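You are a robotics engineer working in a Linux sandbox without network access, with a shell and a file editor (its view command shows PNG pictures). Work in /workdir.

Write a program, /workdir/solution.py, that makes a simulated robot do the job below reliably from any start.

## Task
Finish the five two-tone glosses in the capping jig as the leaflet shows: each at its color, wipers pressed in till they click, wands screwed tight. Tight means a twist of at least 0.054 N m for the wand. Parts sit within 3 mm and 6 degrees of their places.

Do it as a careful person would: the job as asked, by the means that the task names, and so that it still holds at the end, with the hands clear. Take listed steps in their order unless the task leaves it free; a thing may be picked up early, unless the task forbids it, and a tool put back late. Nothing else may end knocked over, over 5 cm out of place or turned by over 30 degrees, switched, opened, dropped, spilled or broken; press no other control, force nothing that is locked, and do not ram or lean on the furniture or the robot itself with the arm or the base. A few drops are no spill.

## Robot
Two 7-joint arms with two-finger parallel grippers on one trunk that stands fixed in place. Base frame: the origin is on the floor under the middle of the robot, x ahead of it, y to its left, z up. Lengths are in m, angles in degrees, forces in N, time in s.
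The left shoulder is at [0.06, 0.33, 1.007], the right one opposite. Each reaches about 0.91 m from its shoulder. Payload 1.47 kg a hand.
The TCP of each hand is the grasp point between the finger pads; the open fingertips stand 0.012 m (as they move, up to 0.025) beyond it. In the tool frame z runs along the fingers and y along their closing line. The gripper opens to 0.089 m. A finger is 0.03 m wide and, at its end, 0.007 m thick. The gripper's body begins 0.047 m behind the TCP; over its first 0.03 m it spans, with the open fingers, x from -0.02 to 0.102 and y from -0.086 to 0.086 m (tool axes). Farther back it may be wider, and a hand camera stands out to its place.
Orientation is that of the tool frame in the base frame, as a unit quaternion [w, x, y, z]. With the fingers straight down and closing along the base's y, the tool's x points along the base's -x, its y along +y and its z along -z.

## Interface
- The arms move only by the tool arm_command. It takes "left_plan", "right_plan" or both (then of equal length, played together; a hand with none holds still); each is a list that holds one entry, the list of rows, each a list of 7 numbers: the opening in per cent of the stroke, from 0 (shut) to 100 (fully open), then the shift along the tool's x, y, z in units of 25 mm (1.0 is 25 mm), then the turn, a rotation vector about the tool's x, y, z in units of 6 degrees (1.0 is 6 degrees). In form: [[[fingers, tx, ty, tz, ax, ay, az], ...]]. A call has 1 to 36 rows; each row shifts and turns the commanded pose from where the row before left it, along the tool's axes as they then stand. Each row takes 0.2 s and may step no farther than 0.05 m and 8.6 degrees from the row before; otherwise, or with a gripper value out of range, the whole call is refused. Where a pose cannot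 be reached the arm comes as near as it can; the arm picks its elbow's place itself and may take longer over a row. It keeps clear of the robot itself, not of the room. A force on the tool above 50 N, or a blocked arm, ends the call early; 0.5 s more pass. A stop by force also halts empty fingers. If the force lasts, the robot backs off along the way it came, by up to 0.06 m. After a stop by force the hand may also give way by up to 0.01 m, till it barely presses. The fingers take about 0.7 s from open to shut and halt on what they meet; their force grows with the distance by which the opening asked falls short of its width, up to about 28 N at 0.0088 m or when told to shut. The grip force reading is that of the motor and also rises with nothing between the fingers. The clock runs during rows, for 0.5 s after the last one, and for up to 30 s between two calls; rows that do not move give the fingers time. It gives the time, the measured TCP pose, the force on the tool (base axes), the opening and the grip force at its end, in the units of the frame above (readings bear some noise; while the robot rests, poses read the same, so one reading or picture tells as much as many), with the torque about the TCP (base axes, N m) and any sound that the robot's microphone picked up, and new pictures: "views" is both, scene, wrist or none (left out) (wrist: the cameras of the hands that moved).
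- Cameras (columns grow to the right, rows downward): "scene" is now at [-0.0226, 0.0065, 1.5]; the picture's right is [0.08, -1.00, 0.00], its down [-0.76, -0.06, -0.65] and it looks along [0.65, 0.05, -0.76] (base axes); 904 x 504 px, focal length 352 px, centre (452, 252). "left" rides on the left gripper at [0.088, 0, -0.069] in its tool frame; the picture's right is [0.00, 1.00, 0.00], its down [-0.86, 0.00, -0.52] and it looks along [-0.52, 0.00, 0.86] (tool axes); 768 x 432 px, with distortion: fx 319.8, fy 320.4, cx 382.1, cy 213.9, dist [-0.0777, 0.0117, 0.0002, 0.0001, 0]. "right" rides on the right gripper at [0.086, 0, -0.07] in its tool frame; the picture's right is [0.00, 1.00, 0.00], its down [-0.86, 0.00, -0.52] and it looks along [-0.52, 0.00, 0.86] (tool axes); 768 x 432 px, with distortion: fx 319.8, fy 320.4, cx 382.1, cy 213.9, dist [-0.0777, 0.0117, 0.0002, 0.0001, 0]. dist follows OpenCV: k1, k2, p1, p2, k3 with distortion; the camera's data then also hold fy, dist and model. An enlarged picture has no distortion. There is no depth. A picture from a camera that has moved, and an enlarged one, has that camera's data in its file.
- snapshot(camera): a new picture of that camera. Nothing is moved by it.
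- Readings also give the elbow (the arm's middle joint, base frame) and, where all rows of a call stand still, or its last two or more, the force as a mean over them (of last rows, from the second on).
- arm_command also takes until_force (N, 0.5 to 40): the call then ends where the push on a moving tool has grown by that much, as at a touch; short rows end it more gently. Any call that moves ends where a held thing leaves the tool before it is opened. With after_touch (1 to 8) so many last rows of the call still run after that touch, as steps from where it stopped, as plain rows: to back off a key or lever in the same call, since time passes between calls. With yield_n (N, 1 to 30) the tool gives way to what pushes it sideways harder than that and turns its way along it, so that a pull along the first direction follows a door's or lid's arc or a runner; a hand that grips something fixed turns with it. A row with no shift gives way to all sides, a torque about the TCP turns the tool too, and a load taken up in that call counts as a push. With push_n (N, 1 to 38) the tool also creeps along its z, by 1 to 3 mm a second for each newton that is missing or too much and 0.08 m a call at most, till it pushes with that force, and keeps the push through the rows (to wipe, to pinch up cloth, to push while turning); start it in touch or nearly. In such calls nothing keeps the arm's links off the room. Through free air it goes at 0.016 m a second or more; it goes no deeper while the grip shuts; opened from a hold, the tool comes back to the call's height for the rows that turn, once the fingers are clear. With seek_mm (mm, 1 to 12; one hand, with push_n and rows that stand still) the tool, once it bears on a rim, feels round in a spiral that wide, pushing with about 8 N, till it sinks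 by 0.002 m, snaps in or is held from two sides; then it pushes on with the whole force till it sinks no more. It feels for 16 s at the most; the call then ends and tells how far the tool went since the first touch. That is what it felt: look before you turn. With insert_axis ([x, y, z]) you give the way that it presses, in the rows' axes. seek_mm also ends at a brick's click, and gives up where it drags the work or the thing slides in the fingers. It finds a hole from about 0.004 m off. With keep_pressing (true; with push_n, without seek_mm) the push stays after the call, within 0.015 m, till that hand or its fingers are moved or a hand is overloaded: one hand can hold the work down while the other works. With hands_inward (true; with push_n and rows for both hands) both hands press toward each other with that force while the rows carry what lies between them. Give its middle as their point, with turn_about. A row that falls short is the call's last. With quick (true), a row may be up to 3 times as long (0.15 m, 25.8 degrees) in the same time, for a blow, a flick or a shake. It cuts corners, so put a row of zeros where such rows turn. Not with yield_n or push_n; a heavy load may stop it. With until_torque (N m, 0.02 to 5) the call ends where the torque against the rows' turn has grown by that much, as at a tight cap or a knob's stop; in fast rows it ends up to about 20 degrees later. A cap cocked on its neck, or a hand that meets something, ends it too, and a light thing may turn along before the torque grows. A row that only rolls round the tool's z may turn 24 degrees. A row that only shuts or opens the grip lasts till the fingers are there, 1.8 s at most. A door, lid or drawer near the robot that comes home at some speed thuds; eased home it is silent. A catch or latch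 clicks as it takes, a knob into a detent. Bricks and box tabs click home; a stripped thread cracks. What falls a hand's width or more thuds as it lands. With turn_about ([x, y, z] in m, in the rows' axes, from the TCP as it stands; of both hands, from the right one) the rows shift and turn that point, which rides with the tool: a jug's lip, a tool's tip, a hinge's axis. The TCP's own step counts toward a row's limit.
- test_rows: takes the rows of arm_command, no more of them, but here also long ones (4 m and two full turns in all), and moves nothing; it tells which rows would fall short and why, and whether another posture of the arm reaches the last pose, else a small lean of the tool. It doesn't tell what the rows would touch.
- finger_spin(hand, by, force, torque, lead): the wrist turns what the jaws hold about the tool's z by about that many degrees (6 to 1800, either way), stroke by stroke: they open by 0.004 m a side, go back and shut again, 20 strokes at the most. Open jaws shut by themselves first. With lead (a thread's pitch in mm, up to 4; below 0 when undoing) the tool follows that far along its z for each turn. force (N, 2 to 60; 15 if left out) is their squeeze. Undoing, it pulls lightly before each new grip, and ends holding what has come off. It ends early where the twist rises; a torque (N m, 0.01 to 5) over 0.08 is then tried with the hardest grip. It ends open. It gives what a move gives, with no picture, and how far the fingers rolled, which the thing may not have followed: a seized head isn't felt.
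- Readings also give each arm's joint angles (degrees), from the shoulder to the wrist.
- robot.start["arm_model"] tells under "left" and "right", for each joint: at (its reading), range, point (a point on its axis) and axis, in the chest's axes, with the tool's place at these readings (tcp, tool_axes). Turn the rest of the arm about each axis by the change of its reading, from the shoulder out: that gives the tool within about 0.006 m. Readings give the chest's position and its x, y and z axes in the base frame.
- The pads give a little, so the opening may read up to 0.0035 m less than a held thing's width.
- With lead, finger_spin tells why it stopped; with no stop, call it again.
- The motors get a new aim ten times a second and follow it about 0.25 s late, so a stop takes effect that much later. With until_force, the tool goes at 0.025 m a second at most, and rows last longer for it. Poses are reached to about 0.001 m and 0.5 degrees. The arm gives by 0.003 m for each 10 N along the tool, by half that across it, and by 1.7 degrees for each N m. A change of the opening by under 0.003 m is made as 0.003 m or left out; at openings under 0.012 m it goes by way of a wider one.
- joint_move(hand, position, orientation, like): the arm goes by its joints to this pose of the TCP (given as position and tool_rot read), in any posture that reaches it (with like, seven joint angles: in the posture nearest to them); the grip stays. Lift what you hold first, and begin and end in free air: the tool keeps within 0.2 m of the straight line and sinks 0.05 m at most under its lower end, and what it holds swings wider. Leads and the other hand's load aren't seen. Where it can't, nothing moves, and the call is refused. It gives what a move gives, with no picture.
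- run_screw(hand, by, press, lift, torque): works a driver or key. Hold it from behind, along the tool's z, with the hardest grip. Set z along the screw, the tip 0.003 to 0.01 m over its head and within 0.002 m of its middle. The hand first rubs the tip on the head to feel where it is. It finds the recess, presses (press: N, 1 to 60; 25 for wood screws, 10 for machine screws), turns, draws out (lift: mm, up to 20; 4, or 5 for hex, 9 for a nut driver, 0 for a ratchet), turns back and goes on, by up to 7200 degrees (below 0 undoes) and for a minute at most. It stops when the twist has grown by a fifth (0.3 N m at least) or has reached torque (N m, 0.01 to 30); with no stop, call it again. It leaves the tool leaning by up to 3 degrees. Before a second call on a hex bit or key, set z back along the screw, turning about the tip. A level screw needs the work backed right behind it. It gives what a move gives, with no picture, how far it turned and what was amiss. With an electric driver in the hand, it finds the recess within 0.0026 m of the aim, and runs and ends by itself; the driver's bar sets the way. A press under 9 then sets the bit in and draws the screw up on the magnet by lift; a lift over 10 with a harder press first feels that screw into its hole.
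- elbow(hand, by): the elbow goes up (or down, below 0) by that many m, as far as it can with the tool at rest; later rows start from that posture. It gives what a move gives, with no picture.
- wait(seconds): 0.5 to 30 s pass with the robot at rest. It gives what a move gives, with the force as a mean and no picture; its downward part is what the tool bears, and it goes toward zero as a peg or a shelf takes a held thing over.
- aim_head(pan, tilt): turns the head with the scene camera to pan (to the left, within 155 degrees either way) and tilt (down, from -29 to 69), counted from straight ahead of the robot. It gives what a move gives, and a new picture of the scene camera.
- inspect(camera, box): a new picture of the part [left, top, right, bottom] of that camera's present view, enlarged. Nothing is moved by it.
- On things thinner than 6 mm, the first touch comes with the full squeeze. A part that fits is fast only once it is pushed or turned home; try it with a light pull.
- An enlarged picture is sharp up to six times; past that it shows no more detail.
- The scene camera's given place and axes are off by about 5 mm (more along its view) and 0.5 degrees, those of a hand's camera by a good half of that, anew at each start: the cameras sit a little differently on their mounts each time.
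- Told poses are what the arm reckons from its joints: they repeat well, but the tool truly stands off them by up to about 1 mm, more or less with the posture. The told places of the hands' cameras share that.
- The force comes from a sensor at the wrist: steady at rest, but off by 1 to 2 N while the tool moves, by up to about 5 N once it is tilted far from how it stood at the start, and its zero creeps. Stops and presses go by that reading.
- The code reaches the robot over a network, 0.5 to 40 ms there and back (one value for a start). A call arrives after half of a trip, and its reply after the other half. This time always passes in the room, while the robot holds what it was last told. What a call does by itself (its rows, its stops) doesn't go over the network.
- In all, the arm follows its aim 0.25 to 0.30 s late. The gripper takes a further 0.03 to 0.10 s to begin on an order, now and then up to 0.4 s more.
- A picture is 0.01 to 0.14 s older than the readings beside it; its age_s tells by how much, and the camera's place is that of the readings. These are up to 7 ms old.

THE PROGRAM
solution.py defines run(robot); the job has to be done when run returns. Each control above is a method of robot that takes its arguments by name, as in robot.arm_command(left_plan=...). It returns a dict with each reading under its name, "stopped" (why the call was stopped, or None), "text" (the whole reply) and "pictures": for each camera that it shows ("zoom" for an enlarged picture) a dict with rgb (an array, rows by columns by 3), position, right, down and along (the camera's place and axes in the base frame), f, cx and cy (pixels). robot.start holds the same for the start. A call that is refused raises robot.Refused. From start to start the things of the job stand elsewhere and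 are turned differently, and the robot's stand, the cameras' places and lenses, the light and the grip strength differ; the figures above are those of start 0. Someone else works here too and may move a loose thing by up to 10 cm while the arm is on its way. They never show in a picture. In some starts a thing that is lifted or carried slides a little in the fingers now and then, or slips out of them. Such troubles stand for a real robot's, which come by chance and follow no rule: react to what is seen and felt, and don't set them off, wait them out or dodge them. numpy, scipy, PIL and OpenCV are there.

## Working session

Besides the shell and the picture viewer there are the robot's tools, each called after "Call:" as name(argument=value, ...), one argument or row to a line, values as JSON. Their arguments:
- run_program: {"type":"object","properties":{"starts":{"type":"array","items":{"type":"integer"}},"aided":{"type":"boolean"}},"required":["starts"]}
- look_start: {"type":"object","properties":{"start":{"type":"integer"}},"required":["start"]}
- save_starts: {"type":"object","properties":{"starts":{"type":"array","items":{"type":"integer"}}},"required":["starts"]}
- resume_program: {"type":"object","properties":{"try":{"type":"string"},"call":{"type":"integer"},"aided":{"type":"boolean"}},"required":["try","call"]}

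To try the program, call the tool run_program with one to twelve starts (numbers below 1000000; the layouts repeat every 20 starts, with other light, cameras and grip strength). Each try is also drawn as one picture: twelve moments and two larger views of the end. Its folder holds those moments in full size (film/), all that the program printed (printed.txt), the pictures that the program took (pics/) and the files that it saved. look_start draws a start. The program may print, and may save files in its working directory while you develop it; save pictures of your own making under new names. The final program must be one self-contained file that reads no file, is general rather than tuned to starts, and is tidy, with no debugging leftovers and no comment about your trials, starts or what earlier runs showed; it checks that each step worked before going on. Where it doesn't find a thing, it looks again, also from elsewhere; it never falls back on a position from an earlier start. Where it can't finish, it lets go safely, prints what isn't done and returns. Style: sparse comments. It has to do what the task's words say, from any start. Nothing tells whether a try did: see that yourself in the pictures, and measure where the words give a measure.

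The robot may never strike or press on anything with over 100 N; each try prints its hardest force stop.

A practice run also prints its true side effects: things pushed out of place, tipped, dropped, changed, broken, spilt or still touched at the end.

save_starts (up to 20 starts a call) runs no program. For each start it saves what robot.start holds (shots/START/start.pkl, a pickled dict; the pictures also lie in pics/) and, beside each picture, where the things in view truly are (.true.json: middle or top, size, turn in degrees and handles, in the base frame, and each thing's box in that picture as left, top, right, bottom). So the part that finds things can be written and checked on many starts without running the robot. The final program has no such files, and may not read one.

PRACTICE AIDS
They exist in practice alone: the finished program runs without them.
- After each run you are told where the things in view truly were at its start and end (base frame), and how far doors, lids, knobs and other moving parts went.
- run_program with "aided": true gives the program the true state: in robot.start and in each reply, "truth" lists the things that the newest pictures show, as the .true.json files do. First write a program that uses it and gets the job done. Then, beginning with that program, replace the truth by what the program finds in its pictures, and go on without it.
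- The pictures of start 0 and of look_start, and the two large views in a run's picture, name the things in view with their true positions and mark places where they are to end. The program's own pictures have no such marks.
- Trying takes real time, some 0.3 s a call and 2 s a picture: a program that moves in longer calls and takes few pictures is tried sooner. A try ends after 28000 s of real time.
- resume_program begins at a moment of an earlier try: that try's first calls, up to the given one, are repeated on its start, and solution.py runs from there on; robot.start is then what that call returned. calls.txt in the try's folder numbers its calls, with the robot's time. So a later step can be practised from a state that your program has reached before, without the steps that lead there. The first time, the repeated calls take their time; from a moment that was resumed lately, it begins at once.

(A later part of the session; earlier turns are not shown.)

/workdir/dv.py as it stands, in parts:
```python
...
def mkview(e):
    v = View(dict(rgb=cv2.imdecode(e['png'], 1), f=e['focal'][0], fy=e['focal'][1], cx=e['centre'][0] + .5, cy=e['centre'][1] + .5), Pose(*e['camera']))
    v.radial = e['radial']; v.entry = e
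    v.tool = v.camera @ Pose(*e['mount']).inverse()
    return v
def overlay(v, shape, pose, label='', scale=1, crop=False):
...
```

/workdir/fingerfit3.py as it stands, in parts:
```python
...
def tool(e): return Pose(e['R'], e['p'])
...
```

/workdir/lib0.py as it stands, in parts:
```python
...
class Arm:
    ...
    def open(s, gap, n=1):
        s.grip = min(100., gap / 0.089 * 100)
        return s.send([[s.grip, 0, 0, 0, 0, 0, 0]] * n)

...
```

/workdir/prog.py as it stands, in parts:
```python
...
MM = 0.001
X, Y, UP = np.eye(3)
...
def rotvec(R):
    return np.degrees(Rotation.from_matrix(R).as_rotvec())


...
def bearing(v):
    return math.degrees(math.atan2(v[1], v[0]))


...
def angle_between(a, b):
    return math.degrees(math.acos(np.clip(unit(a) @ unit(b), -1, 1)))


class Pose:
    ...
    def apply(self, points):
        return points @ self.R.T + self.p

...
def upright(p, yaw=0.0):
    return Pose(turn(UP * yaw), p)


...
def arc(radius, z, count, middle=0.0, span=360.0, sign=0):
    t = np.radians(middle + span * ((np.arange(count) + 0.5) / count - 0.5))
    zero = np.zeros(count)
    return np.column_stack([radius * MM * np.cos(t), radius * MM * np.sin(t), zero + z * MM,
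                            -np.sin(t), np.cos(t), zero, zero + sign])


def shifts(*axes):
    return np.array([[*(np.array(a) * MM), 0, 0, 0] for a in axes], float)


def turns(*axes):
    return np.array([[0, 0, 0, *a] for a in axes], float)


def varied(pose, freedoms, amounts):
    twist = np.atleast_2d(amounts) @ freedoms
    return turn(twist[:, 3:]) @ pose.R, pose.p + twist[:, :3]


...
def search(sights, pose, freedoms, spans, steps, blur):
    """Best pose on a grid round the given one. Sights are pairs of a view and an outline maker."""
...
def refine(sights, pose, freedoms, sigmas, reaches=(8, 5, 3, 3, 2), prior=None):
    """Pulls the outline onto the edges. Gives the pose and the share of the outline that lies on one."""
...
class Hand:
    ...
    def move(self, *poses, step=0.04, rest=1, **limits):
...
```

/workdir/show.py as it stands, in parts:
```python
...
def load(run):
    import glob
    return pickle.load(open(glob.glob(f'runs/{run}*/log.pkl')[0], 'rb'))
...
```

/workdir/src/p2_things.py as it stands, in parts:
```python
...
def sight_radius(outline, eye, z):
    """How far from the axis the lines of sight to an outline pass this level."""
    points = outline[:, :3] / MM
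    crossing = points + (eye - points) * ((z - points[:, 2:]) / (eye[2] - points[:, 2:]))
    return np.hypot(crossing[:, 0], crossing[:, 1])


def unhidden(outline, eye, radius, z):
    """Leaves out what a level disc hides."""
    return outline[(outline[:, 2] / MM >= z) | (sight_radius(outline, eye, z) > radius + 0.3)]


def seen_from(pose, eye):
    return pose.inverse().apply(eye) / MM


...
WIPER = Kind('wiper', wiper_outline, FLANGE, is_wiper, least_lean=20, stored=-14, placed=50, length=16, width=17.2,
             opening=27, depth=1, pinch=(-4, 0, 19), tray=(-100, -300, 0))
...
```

```bash
cd /workdir && cat > t_wip3.py <<'E'
from dv import *
import pickle,time,sys
D=pickle.load(open('wipers.pkl','rb'))
rng=np.random.default_rng(int(sys.argv[1]))
def wo(pose, eye):
    eye = seen_from(pose, eye); b=bearing(eye)
    skirt, bore = arc(6.07, -13.4, 20, b, 150), arc(3.3, -15.8, 30)
    return np.vstack([arc(8.63, 0, 14, b, 110), arc(8.63, 0, 14, b + 180, 110), arc(5.8, 0, 28), unhidden(arc(8.63,-float(sys.argv[2]),12,b,100),eye,8.63,0),
                      unhidden(skirt, eye, 8.7, -2), bore[sight_radius(bore, eye, 0) < 5.5]])
def fit(view,tool,guess,kind,cock):
    sights=[(view,wo)]
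    x,y,z=tool.R.T
    tilts=turns(y,np.cross(y,UP))
    freedoms=np.vstack([shifts(x,y,z),tilts])
    slid=search(sights,guess,freedoms,(6,0,12,10,0),(.75,1,1,2,1),.4*MM)
    slid=Pose(guess.R,slid.p)
    G=[guess]+[Pose(R,p) for R,p in zip(*varied(slid,tilts,list(itertools.product((0,-4,4,-8,8),(0,-5,5)))))]
    out=[refine(sights,g,freedoms,(3,.3,3,2,2),(8,5,3,3,2)) for g in G]
    return max(out,key=lambda o:o[1]-.004*angle_between(o[0].R[:,2],guess.R[:,2]))
ims=[];E=[];t0=time.time()
for e in D:
    v=mkview(e); f=max(e['fits'][:2],key=lambda f:f['share']-0.02*angle_between(f['R'][:,2],UP))
    g=Pose(e['fits'][0]['R'],f['p']+v.tool.R@(rng.uniform(-1,1,3)*[3,0,4]*MM))
    g=upright(g.p,g.yaw)
    pose,sh=fit(v,v.tool,g,WIPER,True)
    t=e['t']; c=pose.apply(UP*-.008)
    r=rotvec(upright(pose.p,pose.yaw).R.T@pose.R)
    tilt=angle_between(pose.R[:,2],UP)
    E.append([tilt-t['tilt'],sh,*((c-t['centre'])*1000)])
    if abs(tilt-t['tilt'])>1.2 or sh<.6:
        print(e['run'],e['n'],'true',t['tilt'],'roll,pitch',r[:2],'share',round(sh,2),(c-t['centre'])*1000)
        ims.append(overlay(v,wo,pose,f"{e['n']} t{t['tilt']} {r[:2]}",crop=(256,300)))
E=np.array(E); print(E.mean(0),E.std(0),E.min(0),E.max(0),(time.time()-t0)/len(D))
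while len(ims)%6 or not ims: ims.append(np.zeros((300,256,3),np.uint8))
cv2.imwrite('v/a.png',np.vstack([np.hstack(ims[i:i+6]) for i in range(0,min(18,len(ims)),6)]))
E
for z in 0.01 1.5 2; do python3 t_wip3.py 0 $z; done
```

```text
015_start33 129 true 10 roll,pitch [ 0.38 -5.6 ] share 0.67 [ 0.1  -0.48 -0.89]
015_start33 136 true 10 roll,pitch [ 0.3  -5.41] share 0.71 [ 0.56 -0.25 -0.44]
015_start33 143 true 10 roll,pitch [ 0.41 -5.19] share 0.7 [ 0.09 -0.55 -0.94]
[-0.29  0.91  0.18  0.3  -0.39] [1.   0.07 0.45 0.5  0.71] [-4.8   0.67 -0.75 -0.96 -1.55] [0.78 1.   1.27 1.42 2.14] 0.32878045068270917
015_start33 129 true 10 roll,pitch [ 0.38 -5.6 ] share 0.67 [ 0.1  -0.48 -0.89]
015_start33 136 true 10 roll,pitch [ 0.3  -5.41] share 0.71 [ 0.56 -0.25 -0.44]
015_start33 143 true 10 roll,pitch [ 0.41 -5.19] share 0.7 [ 0.09 -0.55 -0.94]
[-0.28  0.86  0.2   0.31 -0.36] [1.   0.05 0.44 0.49 0.56] [-4.8   0.67 -0.63 -0.91 -1.42] [0.69 0.95 1.29 1.47 1.13] 0.33961337545643683
015_start33 129 true 10 roll,pitch [ 0.38 -5.6 ] share 0.67 [ 0.1  -0.48 -0.89]
015_start33 136 true 10 roll,pitch [ 0.3  -5.41] share 0.71 [ 0.56 -0.25 -0.44]
015_start33 143 true 10 roll,pitch [ 0.41 -5.19] share 0.7 [ 0.09 -0.55 -0.94]
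[-0.3   0.92  0.17  0.3  -0.41] [1.   0.06 0.44 0.49 0.58] [-4.8   0.67 -0.72 -0.95 -1.48] [0.79 1.   1.28 1.42 1.07] 0.33648779772330023
```

```bash
cd /workdir && sed -i 's/(8,5,3,3,2)) for g in G/(5,4,3,3,2)) for g in G/; s/(0,-4,4,-8,8)/(0,-4,4,-8,8,-12,12)/' t_wip3.py && for s in 0 1 2; do python3 t_wip3.py $s 2; done
```

```text
[-0.12  0.92  0.19  0.31 -0.36] [0.4  0.05 0.46 0.47 0.6 ] [-0.86  0.78 -0.73 -0.95 -1.52] [0.78 1.   1.28 1.43 1.07] 0.3339319298232811
015_start25 164 true 3 roll,pitch [-0.11 -4.22] share 0.92 [ 0.86  0.03 -0.35]
[-0.1   0.92  0.19  0.31 -0.36] [0.43 0.05 0.46 0.47 0.6 ] [-0.85  0.78 -0.72 -0.95 -1.53] [1.22 1.   1.29 1.42 1.06] 0.3410340599391771
[-0.11  0.92  0.2   0.32 -0.36] [0.43 0.05 0.46 0.47 0.6 ] [-0.86  0.78 -0.73 -0.95 -1.53] [1.15 1.   1.29 1.43 1.05] 0.3652148695959561
```

```bash
cd /workdir && python3 - <<'E'
import re,glob,numpy as np
np.set_printoptions(precision=1,suppress=True)
for f in sorted(glob.glob('runs/01[45]*/log.txt')):
    print(f[5:16],end=': ')
    rows=[]
    for l in open(f):
        if 'inspect pick {' in l: rows.append([])
        if 'HELD barrel' in l:
            ch=np.array(re.search(r'change=\[(.*?)\]',l)[1].split(),float); t=float(re.search(r'turn=\[(.*?)\]',l)[1].split()[1])
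        if 'fit_jig' in l and 'aim_at' in l: je=np.array(re.search(r'err=\[(.*?)\]',l)[1].split(),float); js=re.search(r'share=(\S+)',l)[1]
        if re.search(r' l insert/move.*until',l):
            p=np.array(re.search(r'p=\[(.*?)\]',l)[1].split(),float); le=float(re.search(r' l=(\S+)',l)[1])
            rows[-1].append((p,le,ch,t,je,js))
    print()
    for r in rows:
        if len(r)>1:
            for p,le,ch,t,je,js in r: print('   ',p,'lean',le,'change',ch,t,'jigerr',je,js)
            print()
E
```

```text
014_start13: 
    [724.9 149.2 854.1] lean 4.6 change [-0.2  0.   0.1] 0.3 jigerr [ 0.2 -0.3 -0.1] 0.73
    [724.8 149.5 832.1] lean 4.6 change [-0.   0.1 -0. ] 0.1 jigerr [ 0.1 -0.5 -0.3] 0.76

014_start3/: 
014_start6/: 
014_start7/: 
    [526.2  -0.4 855.2] lean 0.6 change [-1.  -0.1  0.7] 0.4 jigerr [ 0.2 -0.6  0. ] 0.89
    [526.   -0.4 855.1] lean 0.6 change [-0.1 -0.1  0.1] 0.1 jigerr [ 0.2 -0.4  0.3] 0.92
    [525.4  -0.6 833.1] lean 0.5 change [ 0.1 -0.1 -0.1] -0.0 jigerr [ 0.3 -0.6 -0.1] 0.90

015_start20: 
    [626.5  99.6 853.8] lean 0.7 change [-1.1 -0.   0.7] 0.5 jigerr [ 1.1 -0.2 -0.3] 0.91
    [626.5  99.7 831.8] lean 0.8 change [-0.1 -0.   0.1] 0.1 jigerr [ 0.5 -0.4 -0.5] 0.89

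    [625.9  -0.4 854. ] lean 0.2 change [-1.   0.1  0.9] 0.3 jigerr [ 0.9 -0.2 -0.5] 0.79
    [625.8  -0.3 831.8] lean 0.6 change [-0.1 -0.   0.1] 0.0 jigerr [ 0.6  0.1 -0.4] 0.82

    [626.9 149.5 853.8] lean 0.5 change [-0.6  0.1  0.7] 0.6 jigerr [ 1.  -0.2 -0.2] 0.74
    [626.6 150.1 834.5] lean 0.6 change [-0.1  0.1  3.3] 0.1 jigerr [ 1.  -0.3  0. ] 0.72

    [627.1  50.1 863.4] lean 0.4 change [-1.   0.  10.9] -0.4 jigerr [ 1.  -0.  -0.1] 0.63
    [627.   50.  841.8] lean 0.5 change [ 0.1  0.  -0.1] -0.1 jigerr [ 0.8 -0.3 -0. ] 0.62

015_start21: 
    [627.1 149.3 853.8] lean 0.5 change [-0.7 -0.   0.6] 0.5 jigerr [ 1.3 -0.7 -0. ] 0.82
    [626.3 149.5 831.4] lean 0.4 change [-0. -0.  0.] 0.1 jigerr [ 0.9 -0.4 -0. ] 0.85

    [627.2 100.3 854.1] lean 0.2 change [-0.6 -0.   0.4] 0.4 jigerr [ 1.3 -0.1  0.3] 0.56
    [627.3  99.4 854.6] lean 0.1 change [ 0.1 -0.1 -0.1] -0.1 jigerr [ 1.3 -0.1  0.4] 0.61
    [626.6 100.  832.2] lean 0.1 change [ 0.1 -0.  -0. ] -0.0 jigerr [ 1.3 -0.1  0.2] 0.62

015_start22: 
015_start24: 
    [674.6  -0.3 854.3] lean 7.2 change [-1.1 -0.1  0.4] 0.4 jigerr [ 0.4 -0.1 -0.6] 0.76
    [674.6  -0.4 831.8] lean 6.9 change [-0. -0.  0.] -0.0 jigerr [ 0.2 -0.3 -0.6] 0.77

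    [676.5  49.6 853.9] lean 1.6 change [-0.8  0.   0.2] 0.3 jigerr [ 0.6 -0.5 -0.2] 0.60
    [676.   49.7 832. ] lean 1.8 change [-0.1  0.   0.1] 0.0 jigerr [ 0.4 -0.3 -0.4] 0.59

015_start25: 
    [576.4  49.2 854.1] lean 0.6 change [-1.2 -0.   0.7] 0.5 jigerr [ 0.7 -0.7 -0.1] 0.76
    [576.5  49.1 831.8] lean 0.6 change [-0.1 -0.   0.1] 0.1 jigerr [ 0.6 -0.5 -0.1] 0.77

015_start28: 
015_start29: 
    [623.6  49.8 851.7] lean 0.3 change [-0.1 -0.1 -0.2] 0.1 jigerr [-1.  -0.1 -1.8] 0.83
    [623.3  49.5 829.4] lean 0.3 change [ 0.1 -0.1 -0. ] 0.0 jigerr [-1.  -0.5 -2. ] 0.82

    [623.5  -0.1 850.6] lean 0.3 change [-0.4 -0.1 -0. ] 0.2 jigerr [-0.8 -0.1 -1.9] 0.72
    [623.6  -0.3 828.8] lean 0.3 change [ 0.2 -0.1 -0.1] -0.1 jigerr [-0.9 -0.2 -1.8] 0.71

015_start33: 
    [723.1  -0.1 854.3] lean 18.4 change [-0.6 -0.   0.8] 0.1 jigerr [ 0.6 -0.4 -0.2] 0.77
    [723.3  -0.9 831.8] lean 17.9 change [-0.1 -0.   0. ] 0.0 jigerr [ 0.7 -0.3 -0.1] 0.80
```

```bash
cd /workdir && cat build.sh && cat src/p1_core.py
```

```text
#!/bin/bash
cd /workdir
cat src/p1_core.py src/p2_things.py src/p3_hand.py src/p4_job.py > prog.py
if [ "$1" = final ]; then cp prog.py solution.py; else cat prog.py src/dev.py $2 > solution.py; fi
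python3 -m py_compile solution.py && wc -l prog.py
"""Caps five lip glosses in their jig: barrels by colour, then wipers, then wands."""
import itertools
import math

import cv2
import numpy as np
from scipy.optimize import linear_sum_assignment
from scipy.spatial.transform import Rotation

MM = 0.001
X, Y, UP = np.eye(3)


class Trouble(Exception):
    pass


# ---------------------------------------------------------------- geometry

def turn(rotvec_deg):
    return Rotation.from_rotvec(np.radians(rotvec_deg)).as_matrix()


def rotvec(R):
    return np.degrees(Rotation.from_matrix(R).as_rotvec())


def unit(v):
    return v / np.maximum(np.linalg.norm(v, axis=-1, keepdims=True), 1e-12)


def wrap(angle, period=360.0):
    return (angle + period / 2) % period - period / 2


def bearing(v):
    return math.degrees(math.atan2(v[1], v[0]))


def apart(a, b):
    return math.hypot(a[0] - b[0], a[1] - b[1])


def level(angle):
    return np.array([math.cos(math.radians(angle)), math.sin(math.radians(angle)), 0.0])


def angle_between(a, b):
    return math.degrees(math.acos(np.clip(unit(a) @ unit(b), -1, 1)))


class Pose:
    def __init__(self, R, p):
        self.R, self.p = np.array(R, float), np.array(p, float)

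    def __matmul__(self, other):
        return Pose(self.R @ other.R, self.p + self.R @ other.p)

    def inverse(self):
        return Pose(self.R.T, -self.R.T @ self.p)

    def apply(self, points):
        return points @ self.R.T + self.p

    def shifted(self, shift):
        return Pose(self.R, self.p + shift)

    def turned(self, R, about):
        return Pose(R @ self.R, about + R @ (self.p - about))

    def raised(self, height):
        return self.shifted(UP * height)

    def towards(self, other, share):
        return Pose(self.R @ turn(rotvec(self.R.T @ other.R) * share), self.p + (other.p - self.p) * share)

    @property
    def yaw(self):
        return bearing(self.R[:, 0])


def upright(p, yaw=0.0):
    return Pose(turn(UP * yaw), p)


def facing(heading, lean):
    """Tool axes: fingers down, leaning towards the heading, camera on that side."""
    return turn(UP * heading) @ turn([0, -lean, 0]) @ np.diag([1.0, -1.0, -1.0])


def fingertip(gap):
    """How far the fingertips stand beyond the TCP; the linkage swings on an arc."""
    return math.sqrt(0.055 ** 2 - (gap / 2 - 0.009) ** 2) - 0.0298


# ---------------------------------------------------------------- pictures

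def sample(image, uv):
    flat = uv.reshape(-1, 2).astype(np.float32)
    padded = np.zeros((-(-len(flat) // 1024) * 1024, 2), np.float32)
    padded[:len(flat)] = flat
    out = cv2.remap(image, padded.reshape(-1, 1024, 2), None, cv2.INTER_LINEAR)
    return out.reshape((-1,) + image.shape[2:])[:len(flat)].reshape(uv.shape[:-1] + image.shape[2:])


class View:
    """A picture with the pose of its camera (columns of R: right, down, along)."""

    def __init__(self, picture, camera):
        self.rgb = picture['rgb']
        self.camera = camera
        self.focal = np.array([picture['f'], picture.get('fy', picture['f'])], float)
        self.centre = np.array([picture['cx'], picture['cy']], float) - 0.5
        self.radial = picture['dist'][:2] if 'dist' in picture else (0.0, 0.0)
        self.size = np.array(self.rgb.shape[1::-1])
        self.slope_cache = {}

    def project(self, points):
        q = (points - self.camera.p) @ self.camera.R
        n = np.clip(q[..., :2] / np.maximum(q[..., 2:], 1e-4), -3, 3)
        r2 = (n * n).sum(-1, keepdims=True)
        return n * (1 + self.radial[0] * r2 + self.radial[1] * r2 * r2) * self.focal + self.centre

    def inside(self, uv, margin=3):
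        return ((uv >= margin) & (uv < self.size - margin)).all(-1)

    def pixel_size(self, point):
        return (point - self.camera.p) @ self.camera.R[:, 2] / self.focal[0]

    def colours(self, points):
        return sample(self.rgb, self.project(points)).astype(float)

    def normals(self, points, tangents):
        uv = self.project(points)
        along = unit(self.project(points + 1e-4 * tangents) - uv)
        return uv, np.stack([along[..., 1], -along[..., 0]], -1)

    def slopes(self, blur):
        blur = 2 ** (round(2 * math.log2(max(blur, 1.0))) / 2)
        if blur not in self.slope_cache:
            logs = np.log(self.rgb.astype(np.float32) + 25)
            soft = cv2.GaussianBlur(np.dstack([logs, np.ptp(logs, axis=2)]), (0, 0), blur)
            self.slope_cache[blur] = [cv2.Sobel(soft, cv2.CV_32F, 1 - k, k) * (blur / 3.2) for k in (0, 1)]
        return self.slope_cache[blur]

    def contrast(self, uv, normals, sign, blur):
        """Step in log colour across an outline. A sign asks for a rise in brightness (1) or saturation (2)
        along the normal, or for a fall if it is negative."""
        gx, gy = (sample(g, uv) for g in self.slopes(blur))
        nx, ny = normals[..., :1], normals[..., 1:]
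        across, along = gx * nx + gy * ny, gx * ny - gy * nx
        rise = np.where(np.abs(sign) == 2, across[..., 3], across[..., :3].mean(-1)) * np.sign(sign)
        step = np.where(sign == 0, np.sqrt((across[..., :3] ** 2).mean(-1)), rise)
        return np.maximum(step - np.sqrt((along[..., :3] ** 2).mean(-1)), 0)

    def snap(self, uv, normals, sign, reach):
        """Offset along each normal to the likeliest edge, and that edge's contrast."""
        steps = np.arange(-reach, reach + 0.01, 0.5)
        tangents = np.stack([-normals[:, 1], normals[:, 0]], -1)
        line = uv[:, None] + steps[None, :, None] * normals[:, None]
        profile = sum(self.contrast(line + k * tangents[:, None], normals[:, None], sign[:, None], 1.0)
                      for k in (-2.0, 0.0, 2.0)) / 3
        mid = profile[:, 1:-1]
        peaks = np.where((mid >= profile[:, :-2]) & (mid >= profile[:, 2:]), mid, 0)
        best = (np.sqrt(peaks) * np.exp(-(steps[1:-1] / reach) ** 2)).argmax(1)
        rows = np.arange(len(uv))
        a, b, c = (profile[rows, best + k] for k in range(3))
        offset = steps[best + 1] + 0.25 * np.clip((c - a) / np.maximum(2 * b - a - c, 1e-6), -2, 2)
        return offset, peaks[rows, best] * self.inside(uv, reach + 3)


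# ---------------------------------------------------------------- outline fitting
# An outline is an array of rows (point, tangent, sign) in the frame of its thing.
# A freedom is (shift in m, turn in degrees) per unit, both in the frame of the pictures.

def segment(a, b, count, sign=0):
    a, b = np.array(a, float) * MM, np.array(b, float) * MM
    points = a + (b - a) * ((np.arange(count) + 0.5) / count)[:, None]
    return np.column_stack([points, np.tile(unit(b - a), (count, 1)), np.full(count, sign)])


def arc(radius, z, count, middle=0.0, span=360.0, sign=0):
    t = np.radians(middle + span * ((np.arange(count) + 0.5) / count - 0.5))
    zero = np.zeros(count)
    return np.column_stack([radius * MM * np.cos(t), radius * MM * np.sin(t), zero + z * MM,
                            -np.sin(t), np.cos(t), zero, zero + sign])


def shifts(*axes):
    return np.array([[*(np.array(a) * MM), 0, 0, 0] for a in axes], float)


def turns(*axes):
    return np.array([[0, 0, 0, *a] for a in axes], float)


def varied(pose, freedoms, amounts):
    twist = np.atleast_2d(amounts) @ freedoms
    return turn(twist[:, 3:]) @ pose.R, pose.p + twist[:, :3]


def placed(outline, R, p):
    flipped = R.transpose(0, 2, 1)
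    return outline[:, :3] @ flipped + p[:, None], outline[:, 3:6] @ flipped


def search(sights, pose, freedoms, spans, steps, blur):
    """Best pose on a grid round the given one. Sights are pairs of a view and an outline maker."""
    grid = np.array(list(itertools.product(
        *(np.arange(-round(s / d), round(s / d) + 1) * d for s, d in zip(spans, steps)))))
    score = np.zeros(len(grid))
    for view, shape in sights:
        outline = shape(pose, view.camera.p)
        outline = outline[::max(1, len(outline) // 90)]
        for first in range(0, len(grid), 2000):
            uv, normals = view.normals(*placed(outline, *varied(pose, freedoms, grid[first:first + 2000])))
            step = view.contrast(uv, normals, outline[:, 6], blur / view.pixel_size(pose.p))
            score[first:first + 2000] += (step / (step + 0.1)).mean(1)
    R, p = varied(pose, freedoms, grid[score.argmax()])
    return Pose(R[0], p[0])


def refine(sights, pose, freedoms, sigmas, reaches=(8, 5, 3, 3, 2), prior=None):
    """Pulls the outline onto the edges. Gives the pose and the share of the outline that lies on one."""
    prior = prior or pose
    count = len(freedoms)
    probes = np.vstack([np.zeros(count), 0.05 * np.eye(count)])
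    stiffness = np.diag(1 / np.square(sigmas))
    share = 0.0
    for reach in reaches:
        rows, offsets, steps = [], [], []
        for view, shape in sights:
            outline = shape(pose, view.camera.p)
            uv, normals = view.normals(*placed(outline, *varied(pose, freedoms, probes)))
            seen = view.inside(uv[0], reach + 3)
            if seen.sum() < 12:
                return pose, 0.0
            offset, step = view.snap(uv[0, seen], normals[0, seen], outline[seen, 6], reach)
            rows.append((((uv[1:] - uv[0]) * normals[0]).sum(-1) / 0.05).T[seen])
            offsets.append(offset)
            steps.append(step)
        J, offset, step = np.vstack(rows), np.concatenate(offsets), np.concatenate(steps)
        away = np.r_[pose.p - prior.p, rotvec(pose.R @ prior.R.T)]
        away = np.linalg.lstsq(freedoms.T, away, rcond=None)[0]
        trust = step ** 2 / (step ** 2 + 0.04 ** 2)
        amounts = np.zeros(count)
        for scale in np.geomspace(reach / 2, 0.6, 5):
            w = trust / (1 + ((offset - J @ amounts) / scale) ** 2) ** 1.5
            amounts = np.linalg.solve((J.T * w) @ J + stiffness, (J.T * w) @ offset - stiffness @ away)
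        share = float(np.mean((step > 0.025) & (np.abs(offset - J @ amounts) < 1.2)))
        R, p = varied(pose, freedoms, amounts)
        pose = Pose(R[0], p[0])
    return pose, share
```

```bash
cd /workdir && cat src/p2_things.py
```

```text
def scan(view, outline, height, yaws, cell, count):
    """The likeliest places of a flat outline that lies level at this height."""
    rays = np.column_stack([(np.array([[0, 0], [0, 1], [1, 0], [1, 1]]) * view.size - view.centre) / view.focal,
                            np.ones(4)]) @ view.camera.R.T
    corners = view.camera.p + rays * ((height - view.camera.p[2]) / np.minimum(rays[:, 2:], -0.3))
    xs, ys = (np.arange(corners[:, k].min(), corners[:, k].max(), cell) for k in (0, 1))
    plane = np.stack(np.meshgrid(xs, ys, [height], indexing='ij'), -1)[:, :, 0]
    seen = view.inside(view.project(plane))
    bins = np.round(np.degrees(np.arctan2(outline[:, 4], outline[:, 3])))
    responses = {}

    def response(angle, sign):
        key = round(angle / 15) % (24 if sign else 12), sign
        if key not in responses:
            step = view.contrast(*view.normals(plane, level(15 * key[0])), sign, cell / view.pixel_size(corners.mean(0)))
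            responses[key] = np.pad(seen * step / (step + 0.1), pad).astype(np.float32)
        return responses[key]

    pad = int(np.linalg.norm(outline[:, :2], axis=1).max() / cell) + 2
    scores = np.zeros((len(yaws),) + seen.shape, np.float32)
    for score, yaw in zip(scores, yaws):
        spots = np.round(outline[:, :3] @ turn(UP * yaw).T / cell).astype(int) + pad
        for (i, j, _), angle, sign in zip(spots, bins + yaw, outline[:, 6]):
            score += response(angle, sign)[i:i + len(xs), j:j + len(ys)]
    best = scores.max(0)
    peaks = np.argwhere((best == cv2.dilate(best, np.ones((15, 15)))) & (best > 0))
    peaks = peaks[np.argsort(-best[tuple(peaks.T)])[:count]]
    return [upright(plane[i, j], yaws[scores[:, i, j].argmax()]) for i, j in peaks]


def hue(colours):
    """Angle and strength of the median colour."""
    r, g, b = np.median(np.log(colours.reshape(-1, 3) + 8), axis=0)
    chroma = np.array([r - (g + b) / 2, (g - b) * math.sqrt(0.75)])
    return bearing(chroma), float(np.linalg.norm(chroma))


def patch(middle, across, down):
    steps = np.linspace(-1, 1, 9)
    return (middle + steps[:, None, None] * across + steps[None, :, None] * down).reshape(-1, 3) * MM


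# ---------------------------------------------------------------- the things
# Sizes are in mm. The frame of a thing lies in the middle of its top.

def rectangle(y, half_x, half_y, counts):
    c = [[-half_x, y - half_y, 0], [half_x, y - half_y, 0], [half_x, y + half_y, 0], [-half_x, y + half_y, 0]]
    return np.vstack([segment(c[k], c[(k + 1) % 4], counts[k % 2]) for k in range(4)])


def sight_radius(outline, eye, z):
    """How far from the axis the lines of sight to an outline pass this level."""
    points = outline[:, :3] / MM
    crossing = points + (eye - points) * ((z - points[:, 2:]) / (eye[2] - points[:, 2:]))
    return np.hypot(crossing[:, 0], crossing[:, 1])


def unhidden(outline, eye, radius, z):
    """Leaves out what a level disc hides."""
    return outline[(outline[:, 2] / MM >= z) | (sight_radius(outline, eye, z) > radius + 0.3)]


def seen_from(pose, eye):
    return pose.inverse().apply(eye) / MM


def finger_outline(gap, sides):
    lines = [segment([16.8, 6.88, -3], [16.8, 6.88, -12], 10), segment([15.8, 3.3, -1.6], [15.8, 5.8, -1.6], 6),
             segment([-10, 0, -1.5], [12, 0, -1.5], 16), segment([-13.8, 0, -5], [-13.8, 0, -27], 16)]
    if gap < 0.06:
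        lines += [segment([8.43, 14, -17], [8.43, 14, -33], 12), segment([8.43, 9.5, -11.5], [8.43, 11.5, -11.5], 5)]
    finger = np.vstack(lines) + [0, gap / 2, fingertip(gap), 0, 0, 0, 0]
    outline = np.vstack([finger * [1, side, 1, 1, side, 1, 1] for side in sides])
    return lambda pose, eye: outline


POCKETS = (-100, -50, 0, 50, 100)
JIG_OUTLINE = np.vstack([rectangle(0, 31.75, 129.9, (8, 30))] + [rectangle(y, 12.78, 12.78, (6, 6)) for y in POCKETS])
JIG_TOP = 0.794


def jig_outline(pose, eye):
    return JIG_OUTLINE


def barrel_body(eye, in_pocket):
    shown = [eye @ level(90 * k) > 13 for k in range(4)]
    rules = [(-15, 16, -2)] + ([] if in_pocket else [(-63.05, 16, 2), (-70.4, 8, 0)])
    lines = [arc(8.5, -12, 12, bearing(eye), 140)] if math.hypot(*eye[:2]) > 30 else []
    for k in range(4):
        out, across = level(90 * k), level(90 * k + 90)
        for z, count, sign in [(-11.2, 8, 0)] + rules * int(shown[k]):
            lines.append(segment(12 * out - 10 * across + UP * z, 12 * out + 10 * across + UP * z, count, sign))
        if shown[k] != shown[(k + 1) % 4]:
            corner = 11.83 * (out + across)
            lines.append(segment(corner - UP * 17, corner - UP * (45 if in_pocket else 63), 12))
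    return unhidden(unhidden(np.vstack(lines), eye, 8.5, 0), eye, 8.5, -6)


NECK = np.vstack([arc(8.4, 0, 30), arc(6.9, 0, 30, sign=-1)])
FLANGE = np.vstack([arc(8.63, 0, 40), arc(5.8, 0, 32)])
CAP = arc(10.85, 0, 44)


def barrel_outline(pose, eye):
    return np.vstack([NECK, barrel_body(seen_from(pose, eye), False)])


def neck_outline(pose, eye):
    return np.vstack([NECK, barrel_body(seen_from(pose, eye), True)])


def flange_outline(pose, eye):
    return FLANGE


def wiper_outline(pose, eye):
    eye = seen_from(pose, eye)
    skirt, bore = arc(6.07, -13.4, 20, bearing(eye), 150), arc(3.3, -15.8, 30)
    return np.vstack([arc(8.63, 0, 14, bearing(eye), 110), arc(8.63, 0, 14, bearing(eye) + 180, 110), arc(5.8, 0, 28),
                      unhidden(skirt, eye, 8.7, -2), bore[sight_radius(bore, eye, 0) < 5.5]])


def wand_outline(pose, eye):
    eye = seen_from(pose, eye)
    half = math.degrees(math.acos(min(1.0, 11.95 / math.hypot(*eye[:2]))))
    flanks = [11.95 * level(bearing(eye) + side * half) for side in (-1, 1)]
    below = [arc(11.95, -36.2, 20, bearing(eye), 2 * half)] + [segment(f - UP * 4, f - UP * 34, 10) for f in flanks]
    return np.vstack([CAP, *below]) if half > 30 else CAP


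def barrel_hue(view, pose):
    eye = seen_from(pose, view.camera.p)
    face = level(90 * round(bearing(eye) / 90))
    return hue(view.colours(pose.apply(patch(12 * face - 26 * UP, 8 * np.cross(UP, face), 8 * UP))))


def brightness(view, pose, radius):
    return float(np.median(view.colours(pose.apply(arc(radius, 0, 24)[:, :3])).mean(1)))


def is_barrel(view, pose):
    eye = seen_from(pose, view.camera.p)
    return np.abs(eye[:2]).max() > 12 + 0.12 * eye[2] and barrel_hue(view, pose)[1] > 0.2


def is_wiper(view, pose):
    return brightness(view, pose, 7.2) > 1.15 * brightness(view, pose, 3.5)


def is_wand(view, pose):
    angle, strength = hue(view.colours(pose.apply(patch(0 * UP, 6 * X, 6 * Y))))
    return abs(wrap(angle - 45)) < 30 and strength > 0.15


class Kind:
    """A kind of part. Its top stands `stored` over the jig's top on its tray and `placed` when put in.
    The point `depth` under its top is held at the tool's point `pinch`."""

    def __init__(self, name, outline, top, looks_right, **sizes):
        self.name, self.outline, self.top, self.looks_right = name, outline, top, looks_right
        self.square = sizes.pop('square', False)
        self.least_lean = sizes.pop('least_lean', 0)
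        self.__dict__.update({key: np.multiply(value, MM) for key, value in sizes.items()})


BARREL = Kind('barrel', barrel_outline, NECK, is_barrel, square=True, stored=41, placed=47, length=71, width=24,
              opening=31, depth=19, pinch=(0, 0, 10), tray=(-50, 280, 0))
WIPER = Kind('wiper', wiper_outline, FLANGE, is_wiper, least_lean=20, stored=-14, placed=50, length=16, width=17.2,
             opening=27, depth=1, pinch=(-4, 0, 19), tray=(-100, -300, 0))
WAND = Kind('wand', wand_outline, CAP, is_wand, stored=56, placed=77, length=83, width=24,
            opening=32, depth=14, pinch=(0, 0, 10), tray=(-20, -300, 0))


def locate(view, outline, guess, span, yaw_span=0):
    """Fits a thing that stands upright at a known height."""
    sights = [(view, outline)]
    freedoms = np.vstack([shifts(X, Y), turns(UP)])
    step = max(0.5, span / 8)
    pose = search(sights, guess, freedoms, (span, span, yaw_span), (step, step, 4), 0.7 * step * MM)
    return refine(sights, pose, freedoms, (3, 3, 3 if yaw_span else 0.01), (5, 3, 3, 2))


def find_parts(view, kind, height):
    found = []
    for guess in scan(view, kind.top, height, [0], MM, 14):
        pose, share = locate(view, kind.outline, guess, 1.5, 44 * kind.square)
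        if share > 0.6 and kind.looks_right(view, pose):
            found.append(pose)
    return found
```

```bash
cd /workdir && cat src/p3_hand.py && cat src/dev.py
```

```text
# ---------------------------------------------------------------- the arms

STROKE = 0.089


class Hand:
    def __init__(self, robot, name):
        self.robot, self.name = robot, name
        self.side = 1 if name == 'left' else -1
        self.sounds = ''
        self.read(robot.start)
        self.aim, self.opening = self.pose, self.gap
        self.lens = robot.start['pictures'][name]
        axes = Rotation.from_matrix(np.column_stack([self.lens[key] for key in ('right', 'down', 'along')]))
        self.told_mount = self.mount = self.pose.inverse() @ Pose(axes.as_matrix(), self.lens['position'])
        model = robot.start['arm_model'][name]
        joints = np.array(model['point'])
        self.shoulder = joints[1] + robot.start['chest position']
        self.span = np.linalg.norm(joints[3] - joints[1]) + np.linalg.norm(joints[5] - joints[3])
        wrist = self.pose.R.T @ (model['tcp'] - joints[5])
        self.wrist_back, self.wrist_aside = wrist[2], math.hypot(*wrist[:2])

    def read(self, reply):
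        w, x, y, z = reply[self.name + '_tool_rot']
        self.pose = Pose(Rotation.from_quat([x, y, z, w]).as_matrix(), reply[self.name + '_position'])
        self.gap = reply[self.name + '_finger_gap']
        self.force = np.array(reply[self.name + '_force'])
        self.torque = np.array(reply[self.name + '_wrist_torque'])
        self.roll = reply[self.name + '_joint angles'][6]
        self.sounds += str(reply.get('heard', ''))

    def reaches(self, pose):
        to_wrist = pose.R.T @ (pose.p - self.shoulder) - UP * self.wrist_back
        return math.hypot(to_wrist[2], math.hypot(*to_wrist[:2]) - self.wrist_aside) < self.span - 0.024

    def heading_to(self, point):
        return bearing(point - self.shoulder)

    def lean_for(self, stations, least=0):
        """The smallest lean that reaches all of these pairs of a point and a heading."""
        for lean in range(least, 46):
            if all(self.reaches(Pose(facing(heading, lean), point)) for point, heading in stations):
                return lean
        raise Trouble(f'a place is out of reach of the {self.name} arm')

    def row(self, shift=(0, 0, 0), rotation=(0, 0, 0)):
        return [min(100.0, 100 * self.opening / STROKE), *map(float, np.divide(shift, 0.025)),
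                *map(float, np.divide(rotation, 6))]

    def send(self, rows, **limits):
        """Runs the rows; tells whether one of the limits ended them."""
        for first in range(0, len(rows), 36):
            reply = self.robot.arm_command(**{self.name + '_plan': [rows[first:first + 36]]}, **limits)
            self.read(reply)
            if reply['stopped']:
                self.aim = self.pose
                if not limits:
                    raise Trouble(f'the {self.name} arm was stopped: {reply["stopped"]}')
                return True
        if np.linalg.norm(self.pose.p - self.aim.p) > 2 * MM or np.abs(rotvec(self.pose.R.T @ self.aim.R)).max() > 1.5:
            self.aim = self.pose
        return False

    def move(self, *poses, step=0.04, rest=1, **limits):
        rows = []
        for pose in poses:
            start = self.aim
            count = math.ceil(max(np.linalg.norm(pose.p - start.p) / step,
                                  np.linalg.norm(rotvec(start.R.T @ pose.R)) / 8.4, 1))
            for k in range(count):
                following = start.towards(pose, (k + 1) / count)
                change = self.aim.inverse() @ following
                rows.append(self.row(change.p, rotvec(change.R)))
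                self.aim = following
        return self.send(rows + [self.row()] * rest, **limits)

    def travel(self, target, height):
        """Up, across at this height of the TCP or higher, and down."""
        over = [pose.raised(max(0.0, height - pose.p[2])) for pose in (self.aim, target)]
        self.move(*over, target, step=0.035, rest=2)
        if np.linalg.norm(self.pose.p - target.p) > 6 * MM:
            raise Trouble(f'the {self.name} arm fell short')

    def home_in(self, target, clearances):
        """Comes down towards the target in stages, each of which takes out most of the error of the last."""
        for clearance in clearances:
            self.aim = self.aim.towards(self.pose, 0.7)
            self.move(target.raised(clearance * MM), step=0.01)
        self.aim = self.aim.towards(self.pose, 0.5)

    def open_to(self, opening):
        self.opening = opening
        self.send([self.row()])

    def look(self, points=None, margin=0.0):
        """A picture, enlarged round these points if there are any."""
        if points is None:
            reply = self.robot.snapshot(camera=self.name)
        else:
            whole = View(self.lens, self.pose @ self.mount)
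            uv = whole.project(np.atleast_2d(points))
            half = np.ptp(uv, axis=0) / 2 + margin / whole.pixel_size(np.atleast_2d(points).mean(0))
            half = whole.size * np.clip((half / whole.size).max(), 0.1, 0.5)
            middle = np.clip((uv.min(0) + uv.max(0)) / 2, half, whole.size - half)
            box = [int(round(v)) for v in (*(middle - half), *(middle + half))]
            reply = self.robot.inspect(camera=self.name, box=box)
        return View(next(iter(reply['pictures'].values())), self.pose @ self.mount)

    def calibrate(self):
        """Finds how the camera really sits, from the outline of the fingers."""
        sights = []
        for opening, groups in ((STROKE, ([-1], [1])), (0.05, ([-1, 1],)), (0.02, ([-1, 1],))):
            self.opening = opening
            self.send([self.row()] * 6)
            for sides in groups:
                shape = finger_outline(self.gap, sides)
                view = self.look(self.pose.apply(shape(None, None)[:, :3]), 9 * MM)
                view.camera = self.told_mount
                sights.append((view, shape))
        pose = search(sights, upright([0, 0, 0]), shifts(*self.told_mount.R.T), (6, 6, 12), (1, 1, 2), 0.6 * MM)
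        pose, share = refine(sights, pose, np.vstack([shifts(X, Y, UP), turns(X, Y, UP)]), (9, 9, 9, 0.5, 0.5, 0.5),
                             (12, 8, 5, 3, 3, 2))
        if share > 0.8:
            self.mount = pose.inverse() @ self.told_mount
        return share > 0.8

    def park(self):
        self.travel(Pose(facing(0, 0), [0.36, 0.36 * self.side, 1.08]), 1.0)

    def get_ready(self):
        """Lifts the hand clear and rolls its camera to the outer side."""
        self.move(self.aim.raised(max(0.0, 1.1 - self.aim.p[2])),
                  Pose(self.aim.R, [0.4, self.aim.p[1] / 2 + 0.15 * self.side, 1.1]))
        angle = wrap(self.aim.yaw)
        if abs(angle) > 90:
            angle = math.copysign(angle % 360 if self.roll * self.side > 0 else -angle % 360, self.roll * self.side)
        count = math.ceil(abs(angle) / 23) or 1
        self.aim = self.aim @ upright([0, 0, 0], angle)
        self.send([self.row(rotation=UP * angle / count)] * count + [self.row()])
        self.park()


# ======== development harness ========
import pickle as _pk, sys as _sys, traceback as _tb, time as _time
_LOG, _TXT = [], open('log.txt', 'w')
_SEEN = []
_STATE = dict(truth=None, n=0, pic=0, clock=0)
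np.set_printoptions(precision=1, suppress=True, linewidth=200)
def _say(*a):
    print(*a, file=_TXT, flush=True)
def _stack(skip=2):
    f, out = _sys._getframe(skip), []
    while f and len(out) < 4:
        if f.f_code.co_name not in ('send', 'call', 'run', '_run', 'wrapped', '<listcomp>', '<genexpr>', '_look', 'look'): out.append(f.f_code.co_name)
        if f.f_code.co_name in ('run', '_run'): break
        f = f.f_back
    return '/'.join(out[::-1])
class _Proxy:
    def __init__(s, r): s._r = r; s.start = r.start; s.Refused = r.Refused
    def __getattr__(s, name):
        def call(**kw):
            where = _stack()
            rep = getattr(s._r, name)(**kw)
            _STATE['n'] += 1
            if rep.get('truth') is not None and rep.get('pictures'):
                _STATE['truth'] = rep['truth']
                for t in rep['truth']:
                    c = np.array(t['centre'])
                    if not any(n == t['name'] and np.abs(c - o).max() < 0.0025 for n, o in _SEEN):
                        _SEEN.append((t['name'], c))
                        if _STATE['n'] > 0: _say(f"       NEW {t['name']} {t['centre']} yaw={t['yaw']} tilt={t['tilt']}")
            lim = {k: v for k, v in kw.items() if not k.endswith('_plan')}
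            h = 'left' if 'left_plan' in kw or kw.get('hand') == 'left' else 'right'
            if 'clock' in rep and not rep.get('pictures'):
                w, x, y, z = rep[h + '_tool_rot']; R = Rotation.from_quat([x, y, z, w]).as_matrix()
                _say(f"{_STATE['n']:4d} t={rep['clock']:.0f} {h[0]} {where} n={len(kw.get(h + '_plan', [[]])[0])} {lim or ''} p={np.array(rep[h + '_position']) * 1000} h={bearing(R[:, 0]):.1f} l={angle_between(R[:, 2], -UP):.1f} gap={rep[h + '_finger_gap'] * 1000:.1f} gf={rep[h + '_gripper_force']} F={rep[h + '_force']} Tz={rep[h + '_wrist_torque'][2]}", (rep['stopped'] or '')[:75], ('HEARD ' + str(rep['heard'])) if 'heard' in rep else '', [l for l in rep['text'].split('\n') if not l.startswith(('clock', 'left_', 'right_', 'chest', 'head', 'heard', 'stopped')) and 'joints allow' not in l] or '')
            else:
                _say(f"{_STATE['n']:4d} {name} {where} {lim}")
            return rep
        return call
_look0 = Hand.look
def _look(self, *a, **k):
    v = _look0(self, *a, **k)
    v.tag = _STATE['n']; v.truth = _STATE['truth']
    _LOG.append(dict(n=v.tag, where=_stack(), hand=self.name, png=cv2.imencode('.png', v.rgb)[1], focal=v.focal, centre=v.centre, radial=v.radial, camera=(v.camera.R, v.camera.p), mount=(self.mount.R, self.mount.p), told=(self.told_mount.R, self.told_mount.p), gap=self.gap, truth=v.truth, fits=[]))
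    v.entry = _LOG[-1]
    return v
Hand.look = _look
_refine0 = refine
def refine(sights, pose, *a, **k):
    out, share = _refine0(sights, pose, *a, **k)
    view, shape = sights[0]
    name = getattr(shape, '__name__', '')
    for v, sh in sights:
        v.entry['fits'].append(dict(shape=name, R=out.R, p=out.p, share=share, uv=v.project(out.apply(sh(out, v.camera.p)[:, :3]))))
    err = ''
    if view.truth and name != '<lambda>':
        key = {'neck': 'barrel', 'flange': 'wiper'}.get(name.split('_')[0], name.split('_')[0])
        c = [(np.array([*t['centre'][:2], t['foot_top_z'][1]]), t) for t in view.truth if t['name'].endswith(key)]
        if c:
            p, t = min(c, key=lambda c: np.linalg.norm(c[0] - out.p))
            err = f"err={(out.p - p) * 1000} dyaw={wrap(out.yaw - t['yaw'], 90):.1f} truetilt={t['tilt']}"
    if 'find_parts' not in _stack() or share > 0.5:
        _say(f"       fit {_stack()} {name} p={out.p * 1000} yaw={out.yaw:.1f} tilt={angle_between(out.R[:, 2], UP):.1f} share={share:.2f} moved={(out.p - pose.p) * 1000} {err}")
    return out, share
if hasattr(Job, 'fit_held'):
    _fh = Job.fit_held
    def wrapped(self, hand, kind, held, *a, **k):
        out = _fh(self, hand, kind, held, *a, **k)
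        if out is not None: _say(f"       HELD {kind.name} was={held.p * 1000} change={(out.p - held.p) * 1000} turn={rotvec(out.R @ held.R.T)}")
        return out
    Job.fit_held = wrapped
_bh = barrel_hue
def barrel_hue(view, pose):
    out = _bh(view, pose)
    if 'is_barrel' not in _stack(): _say(f"       HUE {_stack()} {out[0]:.0f} {out[1]:.2f}")
    return out
if hasattr(Job, 'read_jig'):
    _rj = Job.read_jig
    def _read_jig(self, *a):
        out = _rj(self, *a); _say('       HUE labels', np.array(out)); return out
    Job.read_jig = _read_jig
_run = run
def run(robot):
    t0 = _time.time()
    _SEEN.extend((t['name'], np.array(t['centre'])) for t in robot.start.get('truth') or [])
    try:
        _run(_Proxy(robot))
    except Exception:
        print(_tb.format_exc())
    finally:
        _pk.dump(_LOG, open('log.pkl', 'wb'))
        print('real', round(_time.time() - t0), 'cpu', round(_time.process_time()))
```

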